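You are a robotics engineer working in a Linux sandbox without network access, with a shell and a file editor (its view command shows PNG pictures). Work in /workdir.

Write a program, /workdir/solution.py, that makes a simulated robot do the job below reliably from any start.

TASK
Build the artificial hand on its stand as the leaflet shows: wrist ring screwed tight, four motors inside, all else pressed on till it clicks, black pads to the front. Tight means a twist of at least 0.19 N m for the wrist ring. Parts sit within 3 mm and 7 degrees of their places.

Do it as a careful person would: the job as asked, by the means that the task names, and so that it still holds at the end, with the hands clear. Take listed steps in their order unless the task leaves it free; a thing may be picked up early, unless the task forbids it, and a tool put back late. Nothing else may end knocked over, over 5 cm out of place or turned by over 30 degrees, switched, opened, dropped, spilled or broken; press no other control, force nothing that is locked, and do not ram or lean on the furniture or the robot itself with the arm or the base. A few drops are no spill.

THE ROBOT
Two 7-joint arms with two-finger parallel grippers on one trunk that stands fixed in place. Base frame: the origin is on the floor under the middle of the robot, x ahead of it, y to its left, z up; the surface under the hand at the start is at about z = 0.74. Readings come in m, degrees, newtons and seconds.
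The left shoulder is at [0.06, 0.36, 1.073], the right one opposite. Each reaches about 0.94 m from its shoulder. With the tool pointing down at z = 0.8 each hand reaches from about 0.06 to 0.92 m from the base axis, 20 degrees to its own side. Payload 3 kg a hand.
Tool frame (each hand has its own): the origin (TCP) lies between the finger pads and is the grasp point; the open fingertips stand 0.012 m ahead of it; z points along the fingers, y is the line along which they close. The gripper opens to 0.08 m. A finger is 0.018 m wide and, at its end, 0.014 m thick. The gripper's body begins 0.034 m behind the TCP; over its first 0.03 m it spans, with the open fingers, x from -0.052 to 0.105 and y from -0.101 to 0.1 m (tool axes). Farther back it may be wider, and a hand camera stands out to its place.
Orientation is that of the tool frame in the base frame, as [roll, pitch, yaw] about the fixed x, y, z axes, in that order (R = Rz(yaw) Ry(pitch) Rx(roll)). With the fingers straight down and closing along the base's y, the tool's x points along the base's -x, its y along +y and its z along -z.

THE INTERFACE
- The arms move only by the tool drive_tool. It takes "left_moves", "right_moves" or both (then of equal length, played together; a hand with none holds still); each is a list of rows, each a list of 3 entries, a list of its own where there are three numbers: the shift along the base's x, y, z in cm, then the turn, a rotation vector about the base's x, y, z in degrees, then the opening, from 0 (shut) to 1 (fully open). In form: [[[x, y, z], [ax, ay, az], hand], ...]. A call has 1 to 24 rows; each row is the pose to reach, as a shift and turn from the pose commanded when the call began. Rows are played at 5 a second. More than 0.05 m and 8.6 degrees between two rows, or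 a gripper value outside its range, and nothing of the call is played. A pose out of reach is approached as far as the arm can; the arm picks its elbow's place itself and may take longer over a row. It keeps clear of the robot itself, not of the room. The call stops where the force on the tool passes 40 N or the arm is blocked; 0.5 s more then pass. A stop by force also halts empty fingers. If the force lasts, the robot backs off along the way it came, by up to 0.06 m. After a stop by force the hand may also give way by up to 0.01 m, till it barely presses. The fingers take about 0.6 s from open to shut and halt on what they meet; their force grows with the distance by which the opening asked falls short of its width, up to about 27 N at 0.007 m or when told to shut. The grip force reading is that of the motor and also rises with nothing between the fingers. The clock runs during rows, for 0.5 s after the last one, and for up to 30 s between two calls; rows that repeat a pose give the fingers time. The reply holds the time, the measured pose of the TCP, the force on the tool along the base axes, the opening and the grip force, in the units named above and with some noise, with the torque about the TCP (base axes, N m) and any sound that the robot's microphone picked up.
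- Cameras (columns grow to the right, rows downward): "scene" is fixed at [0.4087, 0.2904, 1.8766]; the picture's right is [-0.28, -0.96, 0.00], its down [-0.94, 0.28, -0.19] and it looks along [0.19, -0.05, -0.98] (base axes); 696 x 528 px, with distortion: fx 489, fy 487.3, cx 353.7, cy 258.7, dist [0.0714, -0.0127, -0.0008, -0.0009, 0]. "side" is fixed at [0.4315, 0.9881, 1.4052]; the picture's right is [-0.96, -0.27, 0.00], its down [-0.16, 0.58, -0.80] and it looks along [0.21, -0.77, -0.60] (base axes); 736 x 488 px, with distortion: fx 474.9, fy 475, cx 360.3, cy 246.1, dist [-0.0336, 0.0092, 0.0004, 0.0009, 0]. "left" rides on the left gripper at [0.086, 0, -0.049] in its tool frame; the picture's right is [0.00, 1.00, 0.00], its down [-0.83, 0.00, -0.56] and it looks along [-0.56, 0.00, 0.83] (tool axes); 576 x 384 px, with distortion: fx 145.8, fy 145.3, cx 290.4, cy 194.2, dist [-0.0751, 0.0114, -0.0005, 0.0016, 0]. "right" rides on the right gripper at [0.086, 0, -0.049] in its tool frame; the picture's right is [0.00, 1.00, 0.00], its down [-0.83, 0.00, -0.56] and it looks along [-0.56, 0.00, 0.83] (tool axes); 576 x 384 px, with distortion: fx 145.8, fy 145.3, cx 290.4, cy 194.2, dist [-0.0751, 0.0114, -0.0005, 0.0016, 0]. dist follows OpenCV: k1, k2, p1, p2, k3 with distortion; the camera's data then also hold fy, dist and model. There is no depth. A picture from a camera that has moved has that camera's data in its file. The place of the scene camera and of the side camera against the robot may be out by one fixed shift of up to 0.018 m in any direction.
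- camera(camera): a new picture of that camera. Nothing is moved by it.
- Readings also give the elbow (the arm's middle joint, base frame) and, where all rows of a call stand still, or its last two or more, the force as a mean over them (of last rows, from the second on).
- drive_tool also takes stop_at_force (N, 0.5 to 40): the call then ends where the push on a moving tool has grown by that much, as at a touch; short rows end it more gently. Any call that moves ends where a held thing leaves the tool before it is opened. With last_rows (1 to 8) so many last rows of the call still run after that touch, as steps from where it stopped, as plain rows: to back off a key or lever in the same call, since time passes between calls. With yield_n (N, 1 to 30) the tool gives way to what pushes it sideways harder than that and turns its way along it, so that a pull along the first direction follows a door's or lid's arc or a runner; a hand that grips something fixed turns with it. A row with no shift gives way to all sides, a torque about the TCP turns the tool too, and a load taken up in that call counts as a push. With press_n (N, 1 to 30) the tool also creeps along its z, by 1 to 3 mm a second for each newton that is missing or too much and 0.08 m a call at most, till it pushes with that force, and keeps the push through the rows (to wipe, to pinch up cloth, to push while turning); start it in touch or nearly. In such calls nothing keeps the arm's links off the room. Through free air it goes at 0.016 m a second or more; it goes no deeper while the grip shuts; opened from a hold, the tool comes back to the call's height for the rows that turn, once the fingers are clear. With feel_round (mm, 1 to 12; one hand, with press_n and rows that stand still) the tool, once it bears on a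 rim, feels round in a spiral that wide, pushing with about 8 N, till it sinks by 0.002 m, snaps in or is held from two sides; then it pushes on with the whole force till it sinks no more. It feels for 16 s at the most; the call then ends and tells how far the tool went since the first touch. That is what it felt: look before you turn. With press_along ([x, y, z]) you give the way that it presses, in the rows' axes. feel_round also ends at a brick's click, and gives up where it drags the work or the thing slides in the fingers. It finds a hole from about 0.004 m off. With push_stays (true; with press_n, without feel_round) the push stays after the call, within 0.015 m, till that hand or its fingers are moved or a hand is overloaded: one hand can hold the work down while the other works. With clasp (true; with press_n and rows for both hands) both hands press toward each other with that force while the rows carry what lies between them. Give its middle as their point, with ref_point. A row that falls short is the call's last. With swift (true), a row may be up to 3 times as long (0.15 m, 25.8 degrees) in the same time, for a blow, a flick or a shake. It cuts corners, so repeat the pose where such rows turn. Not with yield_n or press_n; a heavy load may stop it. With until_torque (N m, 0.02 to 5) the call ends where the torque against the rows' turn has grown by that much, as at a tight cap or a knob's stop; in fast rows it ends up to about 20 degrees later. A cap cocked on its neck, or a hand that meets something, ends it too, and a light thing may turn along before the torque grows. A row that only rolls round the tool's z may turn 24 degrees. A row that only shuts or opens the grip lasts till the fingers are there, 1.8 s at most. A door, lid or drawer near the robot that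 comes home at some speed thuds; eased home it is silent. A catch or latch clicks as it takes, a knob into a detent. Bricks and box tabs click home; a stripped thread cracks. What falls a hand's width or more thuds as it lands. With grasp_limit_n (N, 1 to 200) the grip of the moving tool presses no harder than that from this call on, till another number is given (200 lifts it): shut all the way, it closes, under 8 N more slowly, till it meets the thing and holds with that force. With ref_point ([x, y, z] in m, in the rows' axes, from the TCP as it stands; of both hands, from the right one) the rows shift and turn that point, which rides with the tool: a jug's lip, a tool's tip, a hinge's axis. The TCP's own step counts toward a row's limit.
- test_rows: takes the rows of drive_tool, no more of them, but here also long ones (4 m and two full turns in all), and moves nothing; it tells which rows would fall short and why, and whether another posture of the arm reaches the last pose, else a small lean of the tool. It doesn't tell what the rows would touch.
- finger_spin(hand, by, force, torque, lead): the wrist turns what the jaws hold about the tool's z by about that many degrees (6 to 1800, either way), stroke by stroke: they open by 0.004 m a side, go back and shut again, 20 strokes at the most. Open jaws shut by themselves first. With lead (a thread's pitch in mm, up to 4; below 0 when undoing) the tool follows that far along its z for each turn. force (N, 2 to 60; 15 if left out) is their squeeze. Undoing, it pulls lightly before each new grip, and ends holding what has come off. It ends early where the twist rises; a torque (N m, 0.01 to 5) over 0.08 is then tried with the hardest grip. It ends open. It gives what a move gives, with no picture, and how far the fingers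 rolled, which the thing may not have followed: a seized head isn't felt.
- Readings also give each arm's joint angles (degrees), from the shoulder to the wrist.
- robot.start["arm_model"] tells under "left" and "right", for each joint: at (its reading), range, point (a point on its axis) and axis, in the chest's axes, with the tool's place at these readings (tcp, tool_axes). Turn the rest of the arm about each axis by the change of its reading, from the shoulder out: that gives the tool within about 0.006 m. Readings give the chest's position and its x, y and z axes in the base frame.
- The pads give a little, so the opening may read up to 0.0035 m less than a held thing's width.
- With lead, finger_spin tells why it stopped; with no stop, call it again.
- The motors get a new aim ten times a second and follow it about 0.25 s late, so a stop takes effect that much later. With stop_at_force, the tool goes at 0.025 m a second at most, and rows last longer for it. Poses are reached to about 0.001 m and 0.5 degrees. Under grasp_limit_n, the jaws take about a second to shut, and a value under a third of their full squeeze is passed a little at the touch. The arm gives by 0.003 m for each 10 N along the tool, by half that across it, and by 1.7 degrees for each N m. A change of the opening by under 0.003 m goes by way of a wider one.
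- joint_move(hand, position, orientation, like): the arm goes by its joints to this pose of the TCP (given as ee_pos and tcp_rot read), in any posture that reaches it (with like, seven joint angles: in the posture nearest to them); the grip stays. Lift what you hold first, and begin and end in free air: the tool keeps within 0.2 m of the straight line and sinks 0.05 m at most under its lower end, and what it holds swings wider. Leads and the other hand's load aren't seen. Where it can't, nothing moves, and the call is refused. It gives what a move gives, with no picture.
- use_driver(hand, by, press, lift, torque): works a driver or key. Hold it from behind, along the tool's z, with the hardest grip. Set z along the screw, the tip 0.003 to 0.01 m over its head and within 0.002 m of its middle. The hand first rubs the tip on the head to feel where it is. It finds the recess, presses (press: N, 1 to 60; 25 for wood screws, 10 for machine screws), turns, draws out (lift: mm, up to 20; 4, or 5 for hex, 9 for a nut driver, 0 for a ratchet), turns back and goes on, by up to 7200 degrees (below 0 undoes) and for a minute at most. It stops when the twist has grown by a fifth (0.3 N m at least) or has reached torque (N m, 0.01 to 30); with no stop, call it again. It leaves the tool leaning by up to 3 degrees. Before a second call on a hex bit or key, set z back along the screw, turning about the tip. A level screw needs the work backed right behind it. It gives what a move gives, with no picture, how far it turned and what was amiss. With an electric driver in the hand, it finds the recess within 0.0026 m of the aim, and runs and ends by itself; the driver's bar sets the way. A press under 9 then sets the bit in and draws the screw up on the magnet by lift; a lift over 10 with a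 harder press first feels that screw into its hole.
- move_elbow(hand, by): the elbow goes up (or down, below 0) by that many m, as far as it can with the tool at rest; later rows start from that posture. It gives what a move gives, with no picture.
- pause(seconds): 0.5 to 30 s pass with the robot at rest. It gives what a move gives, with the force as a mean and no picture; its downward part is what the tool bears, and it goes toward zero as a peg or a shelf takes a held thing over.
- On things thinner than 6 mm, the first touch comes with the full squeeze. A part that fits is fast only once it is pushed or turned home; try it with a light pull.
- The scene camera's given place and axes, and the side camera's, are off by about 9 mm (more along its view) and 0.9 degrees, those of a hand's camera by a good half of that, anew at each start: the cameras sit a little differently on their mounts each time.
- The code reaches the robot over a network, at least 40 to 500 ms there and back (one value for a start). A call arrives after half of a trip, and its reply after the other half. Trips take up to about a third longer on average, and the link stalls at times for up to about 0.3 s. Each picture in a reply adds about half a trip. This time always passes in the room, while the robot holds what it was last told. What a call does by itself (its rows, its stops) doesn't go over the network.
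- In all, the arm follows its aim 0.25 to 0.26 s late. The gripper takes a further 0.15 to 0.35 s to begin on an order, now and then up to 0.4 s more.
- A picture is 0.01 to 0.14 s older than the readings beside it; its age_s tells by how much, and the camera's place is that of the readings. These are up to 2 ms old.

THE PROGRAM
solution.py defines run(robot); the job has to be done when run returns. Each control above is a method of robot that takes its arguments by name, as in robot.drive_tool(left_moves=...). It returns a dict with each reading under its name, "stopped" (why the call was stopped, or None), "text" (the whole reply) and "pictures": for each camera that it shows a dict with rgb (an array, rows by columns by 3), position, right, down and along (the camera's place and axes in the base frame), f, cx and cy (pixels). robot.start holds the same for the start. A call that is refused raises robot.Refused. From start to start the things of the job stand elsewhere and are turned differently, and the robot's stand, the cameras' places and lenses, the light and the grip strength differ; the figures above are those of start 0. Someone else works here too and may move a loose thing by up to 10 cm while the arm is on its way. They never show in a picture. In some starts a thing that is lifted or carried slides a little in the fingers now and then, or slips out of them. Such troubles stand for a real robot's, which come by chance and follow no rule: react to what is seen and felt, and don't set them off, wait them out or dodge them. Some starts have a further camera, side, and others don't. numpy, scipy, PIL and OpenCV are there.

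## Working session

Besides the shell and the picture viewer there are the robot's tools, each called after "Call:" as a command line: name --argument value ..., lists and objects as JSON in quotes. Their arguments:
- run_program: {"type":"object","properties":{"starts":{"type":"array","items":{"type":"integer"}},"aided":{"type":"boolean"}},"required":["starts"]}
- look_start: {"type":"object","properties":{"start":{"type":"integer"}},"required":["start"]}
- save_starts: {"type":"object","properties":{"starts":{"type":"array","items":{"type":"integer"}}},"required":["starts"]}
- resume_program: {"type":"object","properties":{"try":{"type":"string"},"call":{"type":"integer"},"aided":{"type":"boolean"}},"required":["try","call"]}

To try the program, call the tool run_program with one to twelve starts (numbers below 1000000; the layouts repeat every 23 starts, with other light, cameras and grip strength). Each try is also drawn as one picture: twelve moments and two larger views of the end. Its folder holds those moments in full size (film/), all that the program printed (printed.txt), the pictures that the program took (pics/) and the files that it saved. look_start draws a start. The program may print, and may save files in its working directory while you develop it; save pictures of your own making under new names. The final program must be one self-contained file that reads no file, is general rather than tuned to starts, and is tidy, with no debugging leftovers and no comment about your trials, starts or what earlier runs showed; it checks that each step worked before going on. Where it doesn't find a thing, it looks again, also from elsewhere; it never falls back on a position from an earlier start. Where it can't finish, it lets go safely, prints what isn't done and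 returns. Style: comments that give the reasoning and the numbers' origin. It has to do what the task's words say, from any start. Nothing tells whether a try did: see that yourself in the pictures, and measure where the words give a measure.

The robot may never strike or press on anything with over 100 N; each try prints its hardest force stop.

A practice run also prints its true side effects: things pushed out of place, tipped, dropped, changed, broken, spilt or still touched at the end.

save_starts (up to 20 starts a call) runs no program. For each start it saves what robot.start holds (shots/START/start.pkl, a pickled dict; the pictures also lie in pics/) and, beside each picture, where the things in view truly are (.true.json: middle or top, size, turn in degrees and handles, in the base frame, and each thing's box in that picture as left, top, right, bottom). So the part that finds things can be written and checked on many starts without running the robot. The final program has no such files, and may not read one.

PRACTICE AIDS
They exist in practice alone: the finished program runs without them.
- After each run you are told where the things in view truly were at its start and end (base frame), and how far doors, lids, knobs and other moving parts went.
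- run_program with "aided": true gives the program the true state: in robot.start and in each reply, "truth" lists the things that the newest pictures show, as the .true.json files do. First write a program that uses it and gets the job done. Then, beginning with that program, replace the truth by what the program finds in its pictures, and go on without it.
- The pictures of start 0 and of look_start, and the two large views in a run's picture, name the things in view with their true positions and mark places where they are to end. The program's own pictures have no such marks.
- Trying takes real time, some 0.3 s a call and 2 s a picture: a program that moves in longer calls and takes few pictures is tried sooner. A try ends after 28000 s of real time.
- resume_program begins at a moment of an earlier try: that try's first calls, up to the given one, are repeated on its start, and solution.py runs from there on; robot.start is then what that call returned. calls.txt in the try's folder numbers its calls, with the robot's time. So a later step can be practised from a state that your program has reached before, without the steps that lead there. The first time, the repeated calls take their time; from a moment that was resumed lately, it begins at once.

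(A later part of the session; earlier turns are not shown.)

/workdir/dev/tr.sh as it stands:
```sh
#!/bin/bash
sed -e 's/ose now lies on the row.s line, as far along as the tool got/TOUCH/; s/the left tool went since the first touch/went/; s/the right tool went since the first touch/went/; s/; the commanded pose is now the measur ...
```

```bash
cd /workdir; cat dev/det.log; dev/tr.sh 023_start27 | grep -v "confirm\|sf'\|picked" | head -150
```

```text
9 35 s stand [760.  159.8] -89.9 doubt ['battery'] moved [] []
13 33 s stand [760.1 109.7] -89.9 doubt [] moved [] []
15 33 s stand [760.3 110.3] -89.8 doubt [] moved [] []
18 34 s stand [760.4 110. ] -89.8 doubt ['thumb tip'] moved [] []
0 30 s stand [760.3 110.3] -89.7 doubt [] moved [] []
1 67 s stand [759.8 109.9] -89.7 doubt [] moved [] ['MISSING palm', 'COUNT palm']
2 46 s stand [760.1 160.2] -89.7 doubt ['finger link'] moved [] []
3 39 s stand [759.8 160.3] -89.8 doubt ['thumb tip', 'motor'] moved [] []
4 40 s stand [759.7 110. ] -90.2 doubt ['finger link', 'finger link'] moved [] []
5 39 s stand [760.2 160.2] -89.8 doubt ['finger link', 'finger link'] moved [] []
6 38 s stand [810.  109.9] -89.9 doubt [] moved [] []
7 39 s stand [760.  160.3] -89.9 doubt ['finger link'] moved [] []
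8 36 s stand [760.3 159.8] -90.0 doubt [] moved [] []
10 37 s stand [759.7 110.6] -89.9 doubt [] moved [] []
11 35 s stand [759.9 160.3] -89.9 doubt [] moved [] []
12 35 s stand [759.7 159.8] -89.9 doubt [] moved [] []
14 35 s stand [759.6 110.3] -89.9 doubt [] moved [] ['motor [0.876, 0.427, 0.759] d[-0.8  0.7 -2. ] yaw0 tilt0/0']
16 39 s stand [760.2 159.9] -89.8 doubt [] moved [] ['fingertip [0.752, 0.112, 0.774] d[ -91.  -113.2  -12.2] yaw-88 tilt0/0', 'COUNT fingertip']
17 38 s stand [809.8 160.1] -89.9 doubt ['finger link'] moved [] []
19 37 s stand [759.9 160.1] -89.9 doubt ['thumb tip', 'finger link'] moved [] []
20 46 s stand [760.1 160.2] -89.4 doubt ['finger link', 'fingertip'] moved [] []
21 38 s stand [760.1 159.7] -89.9 doubt [] moved [] []
22 36 s stand [760.4 160.3] -89.8 doubt ['finger link', 'finger link'] moved [] []
 49 73.4 search found [('stand', [0.761, 0.11, 0.777], ''), ('palm', [0.811, 0.156, 0.777], ''), ('knuckle bar', [0.787, -0.296, 0.758], ''), ('wrist ring', [0.574, 0.21, 0.75], '')] missing
 49 73.4 search found [('finger link', [0.775, 0.477, 0.749], ''), ('finger link', [0.848, 0.426, 0.765], '?')] missing
 57 120.5 search found missing
 64 144.4 search found [('finger link', [0.848, 0.426, 0.765], '')] missing
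 64 144.4 stock [760.4 110. 740. 0. -0. -89.9] missing
 64 144.4 STAGE l palm [0.811 0.156 0.777] z0 pick -34/5 o12 put -165/5 o12 tcp[ 1. -1. 69.] w34 c2.3 -> [ 0.64 -0.022 0.74 ]
 73 168.5 held moved [ 0.1 -0. -0.2 0. -0.1 -0. ] E [-0.7 0.3 0.1] yaw 0.4 tilt 0.1/0 | plan E [-0.8 0.3 0.3] yaw 0.4 tilt 0.2/0
 78 175.1 let go E [-1. -1. 0.4] yaw 0.0 tilt 0.0/0
 78 175.1 MOVE l wrist ring [0.574 0.211 0.75 ] z0 pick -99/0 o12 put -60/0 o12 tcp[-0. -0. 16.] w44 c0.7 -> [0.76 0.11 0.776]
 86 191.3 held moved [-0.3 0.2 -0.1 -0.2 0. 0. ] E [ 0.3 -0.3 0.3] yaw -111.1 tilt 0.5/0 | plan E [-0.1 -0.3 0.5] yaw -111.1 tilt 0.4/0
 88 194.8 touch - home [ 0.6 0.1 12.9] home [760.3 109.5 790.7]
 89 196.2 {'press_n': 4} pos [760.4 109.6 800.3] F [0.1, 0.1, -0.2] [-0.53, -0.19, 0.11] w 44.8 
 90 256.5 . finge {'hand': 'left', 'by': 1500, 'lead': 2, 'torque': 0.3, 'force': 15} pos [760.2 109.6 796.6] F [-0.3, -0.5, 0.0] [-0.01, 0.16, -0.12] w 68.1 [('fingers rolled', 890.0)]
 91 298.2 . finge {'hand': 'left', 'by': 1500, 'lead': 2, 'torque': 0.3, 'force': 15} pos [760.3 110.2 794.7] F [0.6, 0.9, 1.8] [-0.11, 0.1, 0.0] w 67.2 the twist at the wrist rose to the torque asked
 93 300.9 let go E [ 0.4 -0. 0. ] yaw 52.1 tilt 0.0/0
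 97 308.1 MOVE l palm [ 0.65 -0.01 0.777] z0 pick 15/5 o12 put -90/5 o12 tcp[ 1. -1. 69.] w34 c1.2 -> [0.76 0.11 0.796]
 105 321.9 held moved [ 0.1 0.3 -0. -0.2 -0. 0. ] E [ 1.2 -0.4 -0.2] yaw 0.3 tilt 0.2/0 | plan E [ 0.8 -0.3 -0.2] yaw 0.3 tilt 0.4/0
 107 324.2 touch - home [ 0.7 -0.3 17. ] home [758.5 108.8 865.4]
 108 328.9 {'press_n': 5, 'feel_round': 4} pos [758.2 108.2 865.7] F [1.1, 0.8, -0.4] [-1.43, -0.81, 1.51] w 33.2 d from two sides snap [('went', [-0.0009, -0.0007, -0.0166])]
 110 331.2 let go E [ 1. -0.8 -0.6] yaw 0.1 tilt 0.0/0
 110 331.2 MOVE l motor [0.765 0.407 0.759] z0 pick -44/0 o12 put -60/0 o12 tcp[-0. -0. 36.] w12 c2.6 -> [0.76 0.078 0.849]
 118 344.2 held moved [ 0. 0. -0.1 -0. 0. -0. ] E [ 0.3 -0.4 -0.5] yaw -41.0 tilt 0.3/0 | plan E [ 0.3 -0.4 -0.4] yaw -41.0 tilt 0.3/0
 120 346.6 touch - home [ 0.4 -0.1 21.7] home [759.9 79.5 884.2]
 121 351.6 {'press_n': 5, 'feel_round': 4} pos [760.3 79.1 884.7] F [-0.3, 0.4, 0.9] [-1.24, -0.05, 2.35] w 10.3 d from two sides [('went', [-0.0004, -0.0002, -0.0212])]
 122 353.0 {'press_n': 4} pos [760.4 79. 884.6] F [-1.3, 0.9, 4.1] [-1.22, 0.38, 3.2] w 10.3 
 124 355.8 let go E [ 0.5 -0.5 0. ] yaw -40.9 tilt 0.0/0
 124 355.8 MOVE l motor [0.762 0.361 0.759] z0 pick -41/0 o12 put -75/0 o12 tcp[-0. -0. 36.] w12 c2.6 -> [0.76 0.099 0.849]
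 132 368.2 held moved [ 0. 0. -0.2 -0. 0. 0. ] E [-0.1 -0.3 0.4] yaw -37.8 tilt 0.3/1 | plan E [-0. -0.3 0.6] yaw -37.8 tilt 0.3/1
 134 371.8 touch - home [-0.2 0. 0.6] home [760.5 99.2 884.5]
 135 373.2 {'press_n': 4} pos [760.4 99.1 885.1] F [-0.9, 0.9, 3.7] [-1.07, 0.33, 3.44] w 10.6 
 137 375.5 let go E [ 0.4 -0.5 0. ] yaw -37.9 tilt 0.0/0
 137 375.5 MOVE l motor [0.757 0.269 0.759] z0 pick -57/0 o12 put -75/0 o12 tcp[-0. -0. 36.] w12 c2.6 -> [0.76 0.12 0.849]
 145 386.8 held moved [-0.3 0. -0. -0. 0. -0. ] E [ 0.4 -0.9 0.1] yaw -54.0 tilt 0.1/2 | plan E [ 0.2 -1. 0.1] yaw -54.0 tilt 0.1/2
 147 389.1 touch - home [-0.4 1.1 22.2] home [760.2 120.1 885. ]
 148 394.6 {'press_n': 5, 'feel_round': 4} pos [760. 119.9 885.2] F [0.1, 0.0, -0.5] [-0.1, -0.2, 2.27] w 10.8 d from two sides [('went', [0.0, -0.0011, -0.0218])]
 149 395.9 {'press_n': 4} pos [760.1 119.9 885.1] F [-1.9, 1.0, 3.9] [-1.11, 0.43, 3.36] w 10.8 
 151 398.4 let go E [ 0.4 -0.5 0. ] yaw -53.9 tilt 0.0/0
 151 398.4 MOVE l motor [0.76 0.316 0.759] z0 pick -43/0 o12 put -75/0 o12 tcp[-0. -0. 36.] w12 c2.6 -> [0.76 0.141 0.849]
 159 409.4 held moved [-0.1 0. -0.1 -0. 0. 0. ] E [ 0.5 -0.3 -0.2] yaw -38.7 tilt 0.2/0 | plan E [ 0.4 -0.4 -0.1] yaw -38.7 tilt 0.2/0
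 161 412.8 touch - home [-0.5 0.1 0.4] home [760.3 141.2 885.8]
 162 414.2 {'press_n': 4} pos [760. 141.2 886.1] F [-1.3, 1.1, 4.6] [-0.94, 0.49, 3.65] w 10.9 
 164 416.7 let go E [ 0.4 -0.5 0. ] yaw -38.9 tilt 0.0/0
 164 416.7 MOVE r knuckle bar [ 0.787 -0.297 0.758] z0 pick -7/30 o12 put 90/30 o12 tcp[ 4. -1. 17.] w32 c4.2 -> [0.76 0.11 0.871]
 173 437.2 held moved [-0.2 -0.5 0. 0.1 -0.2 -0.1] E [-0.5 0.9 -0.6] yaw -0.1 tilt 0.1/0 | plan E [ 0. 0.6 -0.6] yaw 0.0 tilt 0.1/0
 175 440.2 touch - home [-0.8 0.3 0.1] home [759.6 105.3 888.1]
 177 442.6 let go E [ 1.1 -0. -0.6] yaw -0.9 tilt 0.0/0
 177 442.6 STAGE r battery [ 0.724 -0.183 0.763] z0 pick 89/0 o12 put 45/0 o12 tcp[-0. 0. 35.] w13 c2.0 -> [ 0.65 -0.01 0.74]
 185 458.7 held moved [-0.3 0.6 0.4 0. 0. -0. ] | plan 
 190 464.9 let go 
 190 464.9 MOVE l battery [ 0.65 -0.01 0.762] z0 pick -45/0 o12 put -180/0 o12 tcp[-0. -3. 38.] w32 c2.1 -> [0.786 0.11 0.834]
 201 489.2 held moved [-0.4 -0.4 -0. -0.1 0. -0. ] | plan 
 203 491.6 touch - home [-1. -0.5 16.7] home [790. 110.4 871.3]
 204 496.5 {'press_n': 5, 'feel_round': 4} pos [788.2 109.9 870.1] F [0.3, 0.0, -0.2] [-1.55, -0.04, 2.17] w 32.4 d from two sides snap [('went', [-0.0009, 0.0004, -0.0182])]
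 206 498.8 let go 
 206 498.8 MOVE r thumb link [0.74 0.005 0.762] z0 pick 74/20 o12 put 90/20 o12 tcp[ 8. -1. 28.] w22 c2.8 -> [0.757 0.052 0.829]
 217 522.2 held moved [ 0.1 -0.3 0.2 0. 0.1 -0. ] E [0.1 2. 0.2] yaw -0.4 tilt 0.3/1 | plan E [ 0.4 2.1 -0. ] yaw -0.4 tilt 0.3/1
 219 524.6 touch - home [-0.1 -0.3 10.9] home [757.2 44.3 855.9]
 220 529.3 {'press_n': 5, 'feel_round': 4} pos [756.2 45.9 856.8] F [-0.2, -0.7, 0.5] [-1.46, 0.84, 3.42] w 22.2 d from two sides snap [('went', [-0.001, 0.0009, -0.0093])]
 222 531.7 let go E [ 0.9 0.1 -0.6] yaw -0.9 tilt 0.0/0
 222 531.7 MOVE r thumb tip [0.607 0.066 0.758] z0 pick 158/7 o17 put 90/7 o17 tcp[ 0. -2. 21.] w22 c1.0 -> [0.757 0.04 0.862]
 230 545.5 held moved [-0.1 0. 0.7 -0.1 0. -0. ] | plan 
 232 548.3 touch - home [0.2 0.2 2.1] home [755.5 39.8 881.3]
 234 550.9 let go 
 234 550.9 MOVE l finger link [0.544 0.582 0.765] z0 pick 8/0 o12 put -180/0 o12 tcp[-0. -0. 27.] w18 c1.1 -> [0.76 0.078 0.895]
 244 572.4 held moved [ 0.3 -0.1 -0.2 -0.1 0.1 -0. ] E [-1.1 -0.5 -0.3] yaw 0.8 tilt 0.4/1 | plan E [-1. -0.2 -0.1] yaw 0.8 tilt 0.3/1
 246 574.8 touch - home [0. 0.3 9.6] home [760.1 78.9 922.9]
 247 577.5 {'press_n': 5, 'feel_round': 4} pos [758.8 78.4 923.2] F [0.6, 0.2, 0.7] [-1.22, -0.3, 2.02] w 17.4 d from two sides snap [('went', [-0.0006, -0.0003, -0.0084])]
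 249 579.9 let go E [ 0.7 0.5 -0.2] yaw 0.1 tilt 0.0/0
 249 579.9 MOVE l finger link [0.623 0.616 0.765] z0 pick -43/20 o12 put 90/20 o12 tcp[-4. -1. 38.] w20 c2.9 -> [0.76 0.099 0.898]
 259 599.2 held moved [ 0.1 -0.3 -0.1 0.1 -0. -0. ] E [-0.4 0.6 -0. ] yaw 0.1 tilt 0.1/0 | plan E [-0.1 0.6 0.1] yaw 0.1 tilt 0.1/0
 261 601.6 touch - home [-0.2 0.2 10. ] home [760. 102.3 934. ]
 262 604.0 {'press_n': 5, 'feel_round': 4} pos [759.4 102.6 934.6] F [1.1, -0.9, 0.8] [-0.89, -0.26, 2.06] w 19.1 d from two sides snap [('went', [-0.0003, -0.0002, -0.0008])]
 264 606.9 let go E [ 0.6 0.5 -0.2] yaw 0.1 tilt 0.0/0
 264 606.9 MOVE l finger link [0.848 0.426 0.765] z0 pick 60/20 o12 put -90/20 o12 tcp[-4. -1. 38.] w20 c3.3 -> [0.76 0.12 0.895]
 273 622.8 held moved [ 0.1 0.4 -0.2 0. -0. -0. ] E [ 0.9 0.4 -1.6] yaw 0.1 tilt 0.2/0 | plan E [ 0.4 0.5 -1.4] yaw 0.1 tilt 0.2/0
 275 625.3 touch - home [0. 0.7 8.4] home [759.2 124.5 933.4]
 276 627.8 {'press_n': 5, 'feel_round': 4} pos [758.9 125.2 932.9] F [2.2, -1.0, -0.1] [1.0, -0.19, 1.72] w 18.4 d from two sides snap [('went', [0.0003, 0.0001, -0.0007])]
 278 630.4 let go E [ 0.6 0.5 -0.2] yaw 0.1 tilt 0.0/0
 278 630.4 STAGE l finger link [0.775 0.477 0.749] z90 pick -123/20 o12 put -165/58 o12 tcp[ 8. -1. 30.] w20 c48.8 -> [0.63 0.169 0.742]
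 286 644.4 held moved [ 0.1 0.5 -0. -0. 0.1 -0. ] E [ 0.5 -0.6 0.5] yaw -0.2 tilt 11.9/12 | plan E [ 0.5 -0. 0.5] yaw -0.2 tilt 12.0/12
 291 651.1 let go E [ 5. -0.7 1. ] yaw 0.0 tilt 12.0/0
 301 673.7 search found [('finger link', [0.631, 0.172, 0.765], '')] missing
 301 673.7 MOVE l finger link [0.631 0.172 0.765] z0 pick -165/20 o12 put -90/20 o12 tcp[-4. -1. 38.] w20 c3.1 -> [0.76 0.141 0.891]
 312 698.8 held moved [ 0.1 0.4 0.4 -0. -0. -0. ] E [ 0.2 -0.1 0.9] yaw 0.1 tilt 0.3/0 | plan E [-0.3 -0.1 0.4] yaw 0.1 tilt 0.3/0
 314 701.0 touch - home [-0.2 -0.1 9.5] home [759.1 145.5 929. ]
 315 703.4 {'press_n': 5, 'feel_round': 4} pos [758.8 145.7 929.8] F [-0.6, 0.5, 1.0] [-0.85, 0.79, 1.71] w 18.7 d from two sides snap [('went', [-0.0003, 0.0003, -0.0008])]
 317 705.7 let go E [ 0.6 0.5 -0.2] yaw 0.1 tilt 0.0/0
 317 705.7 MOVE l fingertip [0.659 0.254 0.762] z0 pick -76/0 o12 put 0/0 o12 tcp[-0. -2. 27.] w18 c0.5 -> [0.76 0.078 0.935]
 325 719.2 held moved [-0.3 0.1 0.3 0.1 -0. -0. ] E [ 0.3 -0.1 -0.8] yaw 0.1 tilt 0.4/0 | plan E [ 0.3 -0.5 -1.1] yaw 0.1 tilt 0.4/0
 327 721.9 touch - home [0.4 0.3 0.6] home [758.9 78.1 960.3]
 329 724.3 let go E [ 0.4 0.5 -1.4] yaw 0.1 tilt 0.0/0
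 329 724.3 MOVE l fingertip [ 0.726 -0.13 0.762] z0 pick -161/13 o20 put -89/13 o16 tcp[-0. -2. 25.] w19 c3.7 -> [0.76 0.099 0.938]
 338 741.3 held moved [ 0.2 0.8 0.1 -0.1 -0.1 -0. ] E [ 0.1 0.2 -0.5] yaw 0.2 tilt 0.4/1 | plan E [-0.7 0.3 -0.6] yaw 0.2 tilt 0.4/1
 340 743.6 touch - home [0.7 0.3 9.7] home [757.4 99.7 961.9]
 341 746.4 {'press_n': 5, 'feel_round': 4} pos [757.5 99.4 962.3] F [-0.5, -1.2, 0.6] [-0.13, -1.84, 1.76] w 18.3 d from two sides snap [('went', [-0.0002, -0.0005, -0.0008])]
 343 749.0 let go E [ 0.3 0.5 -1.4] yaw 0.1 tilt 0.0/0
 343 749.0 STAGE l fingertip [0.657 0.065 0.762] z0 pick -10/0 o12 put -15/0 o12 tcp[-0. -2. 24.] w18 c3.3 -> [0.633 0.089 0.74 ]
 351 762.8 held moved [-0.2 0.1 0.1 0.1 -0. 0. ] E [ 1.2 0.4 -0.1] yaw -0.8 tilt 0.1/1 | plan E [ 1.1 0.3 -0.2] yaw -0.8 tilt 0.0/1
 356 769.1 let go E [-0. -1. -0.2] yaw 0.0 tilt 0.0/0
 356 769.1 MOVE l fingertip [0.63 0.09 0.762] z0 pick -105/9 o20 put -90/9 o16 tcp[ 0. -2. 25.] w19 c2.8 -> [0.76 0.12 0.935]
 364 783.8 held moved [ 0.1 0.7 -0.2 -0.1 -0. -0. ] E [ 0.6 -0.1 -0.6] yaw 0.3 tilt 0.3/1 | plan E [-0.2 -0. -0.3] yaw 0.3 tilt 0.2/1
 366 786.1 touch - home [ 0.5 -0.1 9.3] home [757.3 121.3 959.7]
 367 788.6 {'press_n': 5, 'feel_round': 4} pos [757.4 120.9 960.4] F [-0.8, -0.8, 0.4] [-1.33, -0.66, 2.2] w 18.5 d from two sides snap [('went', [-0.0004, -0.0002, -0.0008])]
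 369 790.9 let go E [ 0.3 0.5 -1.4] yaw 0.1 tilt 0.0/0
 369 790.9 STAGE r fingertip [ 0.794 -0.062 0.762] z0 pick 73/10 o12 put 75/10 o12 tcp[ 0. -1. 27.] w18 c4.3 -> [0.669 0.007 0.74 ]
 379 812.6 held moved [ 0.6 -0.2 -0.1 -0. -0. -0. ] E [ 0.3 0.9 -0.4] yaw 0.1 tilt 0.3/0 | plan E [ 0.8 0.6 -0.3] yaw 0.1 tilt 0.3/0
 384 818.9 let go E [-0. 1. -0.2] yaw 0.0 tilt 0.0/0
 384 818.9 MOVE l fingertip [0.67 0.01 0.762] z0 pick 165/9 o20 put -90/9 o16 tcp[ 0. -2. 25.] w19 c3.6 -> [0.76 0.141 0.931]
 395 844.0 held moved [ 0.1 0.6 0.2 -0. -0. -0. ] E [ 0.7 0.5 -0.6] yaw 0.8 tilt 0.2/0 | plan E [ 0. 0.6 -0.8] yaw 0.8 tilt 0.2/0
 397 846.9 touch - home [-0.5 -0.2 1. ] home [757.1 141.5 957.1]
 399 849.3 let go E [ 0.3 0.5 -1.4] yaw 0.1 tilt 0.0/0
```

View /workdir/runs/023_start27/film.png

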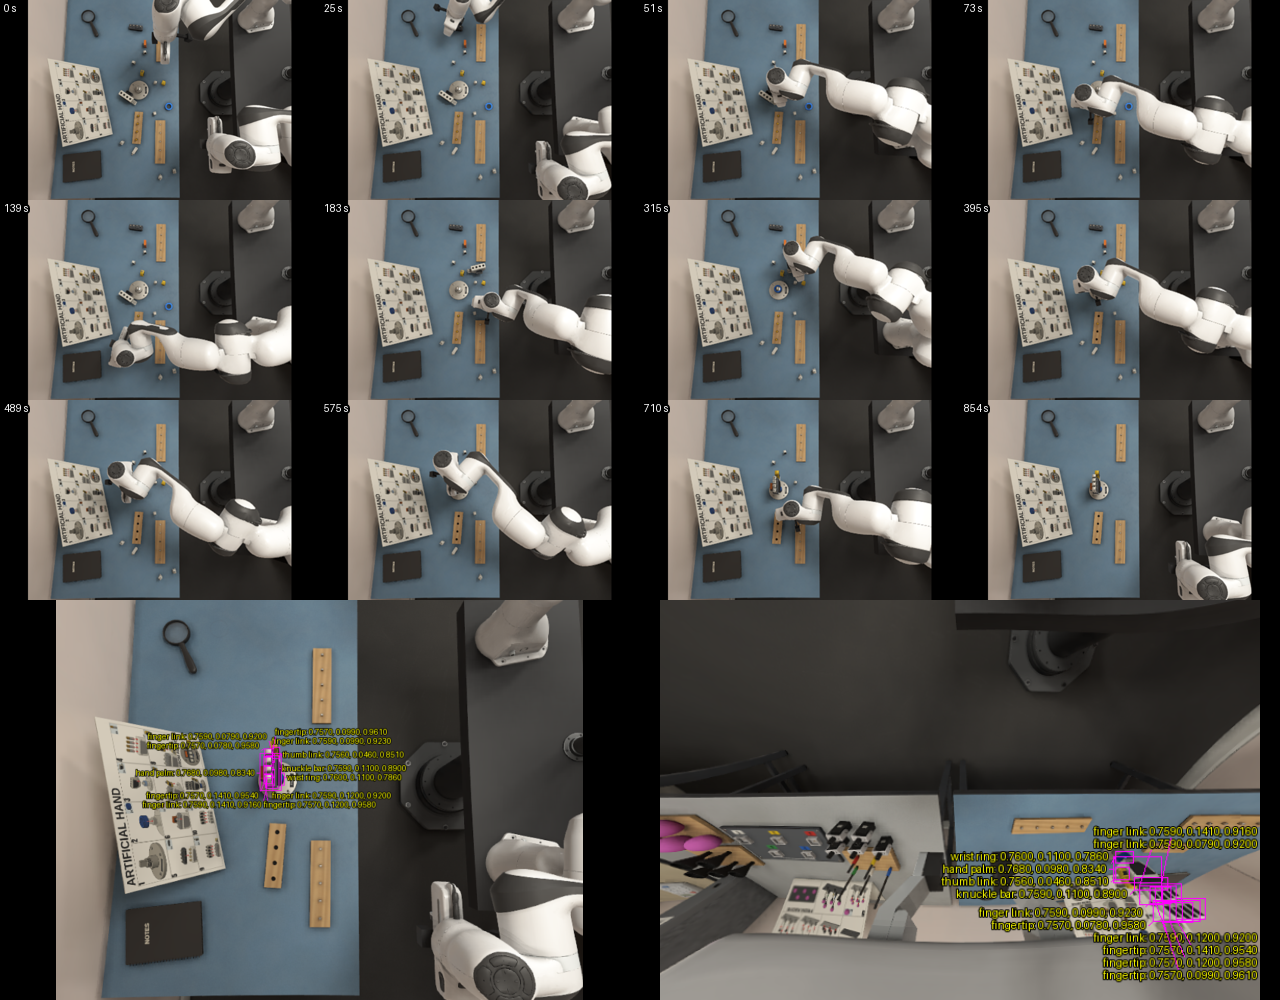

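```bash
cd /workdir; for s in 28 33; do echo == $s; dev/tr.sh 023_start$s | grep  "MOVE\|STAGE\|!!\|search\|finge \|moved:\|stock" | cut -c1-170; done; cd dev; python slides.py 023
```

```text
== 28
 49 75.1 search found [('stand', [0.76, 0.16, 0.777], ''), ('palm', [0.731, 0.059, 0.777], ''), ('knuckle bar', [0.841, 0.066, 0.758], ''), ('wrist ring', [0.761, 0.275, 
 49 75.1 search found [('thumb link', [0.894, 0.527, 0.762], ''), ('finger link', [0.813, 0.479, 0.765], '?')] missing
 57 122.0 search found missing
 64 144.1 search found [('finger link', [0.813, 0.479, 0.765], '')] missing
 64 144.1 stock [760. 160.1 740. 0. -0. -90.1] missing
 64 144.1 STAGE l palm [0.73 0.059 0.777] z0 pick -104/5 o12 put -75/5 o12 tcp[ 1. -1. 69.] w34 c2.2 -> [0.638 0.08 0.74 ]
 78 174.8 STAGE l knuckle bar [0.841 0.066 0.758] z0 pick 111/30 o12 put -75/30 o12 tcp[ 4. -1. 17.] w32 c4.4 -> [0.651 0.25 0.74 ]
 93 207.8 MOVE l wrist ring [0.761 0.275 0.75 ] z0 pick -54/0 o12 put -60/0 o12 tcp[-0. -0. 16.] w44 c0.7 -> [0.76 0.16 0.776]
 105 298.3 . finge {'hand': 'left', 'by': 1500, 'lead': 2, 'torque': 0.3, 'force': 15} pos [759.9 159.9 794. ] F [-0.6, 0.5, 0.4] [-0.36, 0.52, -0.14] w 68.2 [('fingers r
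 106 323.4 . finge {'hand': 'left', 'by': 1500, 'lead': 2, 'torque': 0.3, 'force': 15} pos [760.1 159.9 793.8] F [-1.1, 0.1, -0.1] [0.07, -0.14, 0.19] w 67.1 the twist at
 113 336.9 MOVE l palm [0.65 0.07 0.777] z0 pick -75/5 o12 put -90/5 o12 tcp[ 1. -1. 69.] w34 c1.1 -> [0.76 0.16 0.796]
 126 355.8 MOVE l motor [0.76 0.477 0.76 ] z0 pick -34/0 o12 put -60/0 o12 tcp[-0. -0. 36.] w12 c2.6 -> [0.76 0.129 0.849]
 140 380.2 MOVE l motor [0.76 0.431 0.76 ] z0 pick -36/0 o12 put -75/0 o12 tcp[-0. -0. 36.] w12 c2.6 -> [0.76 0.15 0.849]
 154 414.7 MOVE l motor [0.76 0.523 0.76 ] z0 pick -38/0 o12 put -75/0 o12 tcp[-0. -0. 36.] w12 c2.6 -> [0.76 0.171 0.849]
 168 440.9 MOVE l motor [0.881 0.604 0.757] z0 pick 17/20 o12 put -75/20 o12 tcp[-0. -3. 38.] w12 c4.4 -> [0.76 0.192 0.849]
 182 467.6 MOVE l knuckle bar [0.65 0.25 0.758] z0 pick -75/0 o12 put -90/0 o12 tcp[-0. -1. 16.] w32 c0.8 -> [0.76 0.16 0.871]
 194 485.4 MOVE l battery [ 0.541 -0.291 0.764] z0 pick 15/10 o12 put 180/10 o12 tcp[-0. -4. 44.] w32 c3.7 -> [0.786 0.16 0.834]
 208 511.9 MOVE l thumb link [0.894 0.527 0.762] z0 pick -150/20 o24 put 90/20 o18 tcp[ 9. -0. 47.] w9 c10.6 -> [0.757 0.102 0.829]
 225 558.3 MOVE r thumb tip [ 0.607 -0.346 0.758] z0 pick -52/11 o17 put 90/11 o17 tcp[ 1. -3. 27.] w22 c2.5 -> [0.757 0.09 0.862]
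 239 585.3 MOVE l finger link [0.551 0.409 0.765] z0 pick -4/0 o12 put -0/0 o12 tcp[ 0. 0. 27.] w18 c1.0 -> [0.76 0.129 0.895]
 252 609.4 MOVE l finger link [0.714 0.362 0.765] z0 pick -45/20 o12 put -90/20 o12 tcp[-4. -1. 38.] w20 c2.4 -> [0.76 0.15 0.898]
 265 629.7 MOVE l finger link [0.707 0.53 0.765] z0 pick -111/20 o12 put 90/20 o12 tcp[-4. -1. 38.] w20 c2.7 -> [0.76 0.171 0.895]
 279 655.1 MOVE l finger link [0.813 0.479 0.765] z0 pick -9/5 o12 put 90/5 o8 tcp[ 0. -1. 27.] w20 c3.5 -> [0.76 0.192 0.891]
 292 680.0 MOVE l fingertip [0.586 0.144 0.762] z0 pick -74/0 o12 put -0/0 o12 tcp[-0. -2. 27.] w18 c0.5 -> [0.76 0.129 0.935]
 306 704.4 MOVE l fingertip [ 0.772 -0.041 0.762] z0 pick -56/22 o20 put -92/22 o20 tcp[-4. -4. 36.] w19 c2.8 -> [0.76 0.15 0.938]
 319 725.6 MOVE l fingertip [ 0.546 -0.182 0.762] z0 pick -66/10 o20 put 90/10 o16 tcp[ 0. -2. 25.] w19 c3.6 -> [0.76 0.171 0.935]
 332 748.4 STAGE r fingertip [ 0.739 -0.239 0.762] z0 pick -45/0 o12 put 45/0 o12 tcp[-0. -2. 24.] w18 c3.9 -> [0.652 0.092 0.74 ]
 346 773.8 MOVE l fingertip [0.65 0.09 0.762] z0 pick -45/9 o20 put -90/9 o16 tcp[ 0. -2. 25.] w19 c3.3 -> [0.76 0.192 0.931]
== 33
 49 97.0 search found [('stand', [0.76, 0.11, 0.777], ''), ('palm', [0.702, 0.005, 0.777], ''), ('knuckle bar', [0.753, 0.219, 0.758], ''), ('wrist ring', [0.569, 0.159, 
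 49 97.0 search found [('thumb tip', [0.807, -0.373, 0.758], '?'), ('finger link', [0.725, 0.11, 0.777], '?')] missing
 57 147.0 search found missing
 75 205.8 search found [('thumb tip', [0.807, -0.373, 0.758], ''), ('finger link', [0.724, 0.11, 0.777], '?')] missing
 75 205.8 stock [760.3 109.8 740. 0. -0. -90.1] missing
 75 205.8 STAGE l finger link [0.724 0.11 0.777] z0 pick 33/5 o12 put -45/5 o12 tcp[ 1. -1. 39.] w20 c4.5 -> [0.731 0.331 0.74 ]
 89 244.1 STAGE l battery [0.835 0.05 0.763] z0 pick 147/20 o12 put -150/20 o12 tcp[ 3. 0. 40.] w13 c3.9 -> [0.83 0.25 0.74]
 103 276.4 MOVE l wrist ring [0.569 0.159 0.75 ] z0 pick -39/0 o12 put -60/0 o12 tcp[-0. -0. 16.] w44 c0.7 -> [0.76 0.11 0.776]
 115 372.2 . finge {'hand': 'left', 'by': 1500, 'lead': 2, 'torque': 0.3, 'force': 15} pos [760. 109.7 791.6] F [-0.1, 0.4, 0.2] [0.02, 0.03, -0.01] w 68.7 [('fingers rol
 116 399.2 . finge {'hand': 'left', 'by': 1500, 'lead': 2, 'torque': 0.3, 'force': 15} pos [759.8 110.2 791. ] F [0.4, 0.1, 1.2] [0.37, -0.05, -0.01] w 69.3 the twist at 
 123 415.7 MOVE l palm [0.702 0.005 0.777] z0 pick -28/5 o12 put -90/5 o12 tcp[ 1. -1. 69.] w34 c1.1 -> [0.76 0.11 0.796]
 136 441.3 MOVE l motor [0.826 0.432 0.757] z0 pick -38/0 o12 put -60/0 o12 tcp[-0. -0. 36.] w12 c2.6 -> [0.76 0.078 0.849]
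 150 473.5 MOVE l motor [0.811 0.477 0.757] z0 pick -34/0 o12 put -75/0 o12 tcp[-0. -0. 36.] w12 c2.6 -> [0.76 0.099 0.849]
 152 478.5 MOVE l motor [0.815 0.475 0.757] z0 pick -35/0 o12 put -75/0 o12 tcp[-0. -0. 36.] w12 c2.6 -> [0.76 0.099 0.849]
 166 510.9 MOVE l motor [0.695 0.255 0.757] z0 pick -50/0 o12 put -75/0 o12 tcp[-0. -0. 36.] w12 c2.6 -> [0.76 0.12 0.849]
 179 535.2 MOVE l motor [0.84 0.389 0.758] z0 pick -39/5 o12 put -75/5 o12 tcp[-0. -1. 39.] w12 c2.7 -> [0.76 0.141 0.849]
 193 567.3 MOVE l knuckle bar [0.753 0.219 0.758] z0 pick -86/10 o12 put 90/10 o12 tcp[19. -1. 21.] w32 c4.0 -> [0.76 0.11 0.871]
 206 595.2 MOVE l battery [0.83 0.25 0.762] z0 pick -60/0 o12 put 180/0 o12 tcp[-0. -3. 38.] w32 c1.6 -> [0.786 0.11 0.834]
 220 628.1 MOVE l thumb link [0.568 0.511 0.762] z0 pick 22/5 o12 put -90/5 o12 tcp[10. -1. 39.] w22 c2.2 -> [0.757 0.051 0.829]
 234 660.1 STAGE r thumb tip [ 0.807 -0.373 0.758] z0 pick 140/0 o12 put 45/0 o12 tcp[-0. -0. 19.] w20 c1.9 -> [ 0.632 -0.008 0.74 ]
 249 695.7 MOVE r thumb tip [ 0.63 -0.01 0.758] z0 pick 135/7 o17 put 90/7 o17 tcp[ 0. -2. 21.] w22 c1.0 -> [0.757 0.039 0.862]
 262 721.8 MOVE l finger link [0.56 0.321 0.765] z0 pick -58/0 o12 put -0/0 o12 tcp[ 0. 0. 27.] w18 c1.0 -> [0.76 0.078 0.895]
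 275 750.8 MOVE l finger link [0.73 0.33 0.765] z0 pick -45/5 o12 put -90/5 o8 tcp[-0. -1. 27.] w20 c2.7 -> [0.76 0.099 0.898]
 287 774.8 MOVE l finger link [0.667 0.186 0.765] z0 pick -17/5 o12 put -90/5 o8 tcp[-0. -1. 27.] w20 c2.7 -> [0.76 0.12 0.895]
 299 799.2 MOVE l finger link [0.555 0.446 0.765] z0 pick -41/30 o12 put 90/30 o12 tcp[-6. -1. 37.] w20 c3.5 -> [0.76 0.141 0.891]
 313 830.0 MOVE l fingertip [0.56 0.003 0.762] z0 pick 180/0 o12 put -0/0 o12 tcp[-0. -2. 27.] w18 c0.6 -> [0.76 0.078 0.935]
 328 866.4 MOVE l fingertip [0.637 0.129 0.762] z0 pick -163/13 o20 put -89/13 o16 tcp[-0. -2. 25.] w19 c3.1 -> [0.76 0.099 0.938]
 341 894.5 MOVE l fingertip [ 0.744 -0.076 0.762] z0 pick -68/10 o20 put -90/10 o16 tcp[-0. -2. 25.] w19 c3.2 -> [0.76 0.12 0.935]
 354 921.2 STAGE r fingertip [ 0.785 -0.178 0.762] z0 pick 150/0 o12 put 45/0 o12 tcp[-0. -2. 24.] w18 c3.9 -> [0.632 0.112 0.74 ]
 369 955.6 MOVE l fingertip [0.63 0.11 0.762] z0 pick -45/9 o20 put -90/9 o16 tcp[ 0. -2. 25.] w19 c3.3 -> [0.76 0.141 0.931]
/023_start27 202 drive {} left knuckle bar [-32.1   1.3  11.4] 0 -> [-31.    0.1   2.9] 0 tool lean 0 None
/023_start27 203 drive {'stop_at_force': 3} left knuckle bar [-31.    0.1   2.9] 0 -> [-30.   -0.1  -1.9] 0 tool lean 0 stopped in row 3 (left hand): the force on the tool changed 
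/023_start27 232 drive {'stop_at_force': 3} right thumb link [-1.7  3.3 43.8] 0 -> [-3.2  2.7 32.7] 0 tool lean 7 stopped in row 4 (right hand): the force on the tool changed
/023_start27 285 drive {} left finger link [-3.  -0.2 10.2] 90 -> [-3.4 -0.2  9.8] 12 tool lean 58 None
/023_start27 150
/023_start28 86 drive {} left knuckle bar [2.6 0.  2.5] 0 -> [ 2.2 -0.8  3.1] 31 tool lean 3 None
/023_start28 87 drive {} left knuckle bar [ 2.2 -0.8  3.1] 31 -> [2.4 0.1 2.1] 0 tool lean 30 None
/023_start28 204 drive {} left knuckle bar [-30.4   1.7  24.2] 0 -> [-29.1   1.1  15.9] 0 tool lean 10 None
/023_start28 215 drive {} left thumb link [-12.6   0.2  23.8] 1 -> [-12.9   0.4  24. ] 29 tool lean 10 None
/023_start28 216 drive {} left thumb link [-12.9   0.4  24. ] 29 -> [-12.9   0.4  23.8] 1 tool lean 20 None
/023_start28 220 drive {'press_n': 5, 'feel_round': 4} left thumb link [-13.4   0.5  24.2] 1 -> [-11.4  -0.3  25.4] 4 tool lean 19 None
/023_start28 272 drive {} left finger link [-1.4 -0.1 12.7] 0 -> [-0.6  0.5 12.6] 22 tool lean 5 None
/023_start28 273 drive {} left finger link [-0.6  0.5 12.6] 22 -> [-1.3  0.5 12.5] 0 tool lean 20 None
/023_start28 146
/023_start33 216 drive {} left knuckle bar [-31.8  -0.8  10.6] 0 -> [-31.4   0.7   3.4] 0 tool lean 0 None
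/023_start33 217 drive {'stop_at_force': 3} left knuckle bar [-31.4   0.7   3.4] 0 -> [-29.7   0.6  -2.2] 0 tool lean 0 stopped in row 3 (left hand): the force on the tool changed 
/023_start33 260 drive {'press_n': 5, 'feel_round': 4} right thumb link [-1.9  3.2 42.6] 0 -> [-1.8  3.7 33. ] 0 tool lean 8 stopped in row 4 (right hand): it sank and bears again, or i
/023_start33 132
```

```bash
cd /workdir; ls shots shots/15 shots/15/pics | head -50; cat dev/data.py dev/show.py; free -m
```

```text
shots:
0
1
10
11
12
13
14
15
16
17
18
19
2
20
21
22
3
4
5
6
7
8
9

shots/15:
pics
start.pkl

shots/15/pics:
000_left.json
000_left.png
000_left.true.json
000_right.json
000_right.png
000_right.true.json
000_scene.json
000_scene.png
000_scene.true.json
000_side.json
000_side.png
000_side.true.json
import sys,glob,pickle; sys.path.insert(0,'/workdir/dev')
import numpy as np, cv2
from sheet import sheet
def log(path):
    out=[]
    with open(path if path.endswith('.pkl') else path+'/log.pkl','rb') as f:
        while True:
            try:
                out.append(pickle.load(f))
                for p in (out[-1][2].get('pictures') or {}).values():
                    if p['rgb'].ndim<3: p['rgb']=cv2.imdecode(p['rgb'],1)
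            except (EOFError,pickle.UnpicklingError): return out
import sol, time
from sol import *
np.set_printoptions(precision=4,suppress=True,linewidth=200)
RUNS={int(p.split('start')[-1]):p for p in sorted(glob.glob('/workdir/runs/01[789]_start*'))}
class Replay:
    class Refused(Exception): pass
    def __init__(s,L): s.L=L; s.start=L[0][2]; s.i=1
    def camera(s,camera): return s.L[s.i][2]
def survey(st):
    L=log(RUNS[st]); R=Replay(L); link=Link(R); arms={s:Arm(link,s) for s in('left','right')}; cams={s:Camera(a) for s,a in arms.items()}; V=[]; truth=None
    for i,(n,k,r) in enumerate(L):
        if 'left_ee_pos' in r: link.readings=r
        if n=='camera' and k['camera'] in cams: R.i=i; V.append(cams[k['camera']].shoot())
        if n=='camera' and k['camera']=='scene': truth=r['truth']
    return link,arms,cams,V,truth
def vec(M): return np.round(np.r_[M[:3,3]*1e3,np.degrees(rotation_vector(M[:3,:3]))],2)
SH={'finger motor':MOTOR,'wrist ring':RING,'hand palm':PALM,'knuckle bar':BAR,'finger link':LINK,'fingertip':TIP,'thumb link':THUMB_LINK}
def calibrated(st):
    link,arms,cams,V,truth=survey(st); c=pickle.load(open('/workdir/dev/cal.pkl','rb'))[st]
    for cam,e in zip(cams.values(),c['err']): cam.error=e
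    return link,arms,cams,V,truth,c
def scatter(sets,xr,yr,size=480,tag=''):
    im=np.full((size,size,3),255,np.uint8)
    for x in np.linspace(*xr,8)[1:-1]: u=int((x-xr[0])/(xr[1]-xr[0])*size); im[:,u]=225; cv2.putText(im,'%.2f'%x,(u-14,size-4),0,0.35,(0,0,0),1)
    for y in np.linspace(*yr,8)[1:-1]: v=int((yr[1]-y)/(yr[1]-yr[0])*size); im[v]=225; cv2.putText(im,'%.2f'%y,(2,v),0,0.35,(0,0,0),1)
    for x,y,c in sets:
        u=((x-xr[0])/(xr[1]-xr[0])*size).astype(int); v=((yr[1]-y)/(yr[1]-yr[0])*size).astype(int); ok=(u>=0)&(v>=0)&(u<size)&(v<size); im[v[ok],u[ok]]=c
    cv2.putText(im,tag,(50,14),0,0.5,(0,0,0),1); return im
def overlay(view,items,centre=None,size=200,radius=None,dots=True):
    "items: (shape,pose)"
    sh,P=items[0] if items else (None,None); c=carry(P,sh.middle[None])[0] if centre is None else np.array(centre); r=radius or sh.radius*1.25
    eye=view.pose[:3,3]; z=unit(c-eye); x=unit(np.cross(z,[0,0,1.]) if abs(z[2])<0.995 else -view.pose[:3,0]); y=np.cross(z,x); g=np.linspace(-r,r,size)
    X=c+g[None,:,None]*x+g[:,None,None]*y; uv=view.camera.project(carry(inverse(view.pose),X)).astype(np.float32)
    im=cv2.remap(view.rgb,uv[...,0],uv[...,1],cv2.INTER_CUBIC); im=np.clip(255*(im/255.)**0.7,0,255).astype(np.uint8)
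    for sh,P in items if dots else ():
        pts=carry(P,sh.outline(carry(inverse(P),eye[None])[0],r/22)[0]); d=pts-eye; q=eye+d*(np.linalg.norm(c-eye)/(d@z))[:,None]-c
        for u,v in zip((q@x/r+1)*(size-1)/2,(q@y/r+1)*(size-1)/2): cv2.circle(im,(int(u*8),int(v*8)),5,(0,255,0),-1,cv2.LINE_AA,3)
    return im
from det import *
def views_at(V,c,n=6):
    r=[]
    for i,v in enumerate(V):
        _,sp,seen=v.locate(np.array(c)[None])
        if seen[0]: r.append((sp[0],i))
    return sorted(r)[:n]
def show(cases,name='a.png',n=7,size=150,radius=0.04):
    ims=[]
    for st,c in cases:
        link,arms,cams,V,sc=cached(st); row=[]
        for sp,i in views_at(V,c,n):
            im=overlay(V[i],[(t.shape,t.pose) for t in sc.things[1:] if np.linalg.norm(t.middle-c)<0.03],centre=c,size=size,radius=radius); cv2.putText(im,f'{st} v{i} {sp:.2f}',(2,12),0,0.4,(255,255,0),1); row.append(im)
        ims+=row+[np.zeros((size,size,3),np.uint8)]*(n-len(row))
    sheet(ims,n,name)
if __name__=='__main__': show(eval(sys.argv[1]))
               total        used        free      shared  buff/cache   available
Mem:            3984         341        3431          13         434        3643
Swap:              0           0           0
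```

Call:
look_start --start 15

```text
time: 0.0
left_ee_pos: [0.526, 0.4088, 1.0385]
left_tcp_rot: [-180.0, 0.0, 180.0]
left_ft_force: [-1.1, 0.0, 0.2]
left_torque: [0.02, -0.01, -0.02]
left_width: 0.0798
left_gripper_force: 0.0
left_joint angles: [-8.2, -11.3, 2.2, 136.4, 0.5, 54.9, -6.4]
left_elbow: [0.0817, 0.3613, 1.3999]
right_ee_pos: [0.6808, -0.1295, 1.1111]
right_tcp_rot: [180.0, 0.0, -180.0]
right_ft_force: [0.8, 0.0, -0.2]
right_torque: [-0.01, -0.02, -0.03]
right_width: 0.08
right_gripper_force: 0.1
right_joint angles: [16.6, 19.3, 4.5, 86.7, -1.6, 74.1, 21.3]
right_elbow: [0.2333, -0.3017, 1.3436]
chest position: [-0.0001, 0.0, 1.0731]
chest axes: [[1.0, 0.0, 0.0], [0.0, 1.0, 0.0], [0.0, 0.0, 1.0]]
pictures: runs/024_start15/pics/000_scene.png, runs/024_start15/pics/000_right.png, runs/024_start15/pics/000_left.png, runs/024_start15/pics/000_side.png
```

Call:
look_start --start 13

```text
time: 0.0
left_ee_pos: [0.4824, 0.359, 1.069]
left_tcp_rot: [180.0, 0.0, -180.0]
left_ft_force: [0.3, 0.6, -0.2]
left_torque: [0.01, -0.03, 0.0]
left_width: 0.0801
left_gripper_force: 0.1
left_joint angles: [1.0, -21.5, -0.8, 141.6, -0.3, 59.9, 0.4]
left_elbow: [0.0226, 0.3621, 1.3969]
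right_ee_pos: [0.5568, -0.1112, 1.1117]
right_tcp_rot: [180.0, 0.0, 180.0]
right_ft_force: [0.3, 0.2, 0.3]
right_torque: [0.01, 0.09, 0.01]
right_width: 0.0797
right_gripper_force: 0.0
right_joint angles: [21.1, -0.3, 5.4, 112.8, 0.0, 67.5, 26.6]
right_elbow: [0.1299, -0.3239, 1.3875]
chest position: [0.0001, 0.0001, 1.0728]
chest axes: [[1.0, 0.0, 0.0], [0.0, 1.0, 0.0], [0.0, 0.0, 1.0]]
pictures: runs/025_start13/pics/000_scene.png, runs/025_start13/pics/000_right.png, runs/025_start13/pics/000_left.png, runs/025_start13/pics/000_side.png
```

```bash
cd /workdir/dev; python - <<'E'
from data import *
ims=[]
for st in (15,13):
    a=cv2.imread(f'/workdir/shots/{st}/pics/000_scene.png')[60:400,60:560,::-1]
    ims.append(cv2.resize(a,None,fx=2,fy=2,interpolation=cv2.INTER_CUBIC))
cv2.imwrite('/workdir/v/a.png',np.vstack(ims)[...,::-1])
E
```

```text
(no output)
```

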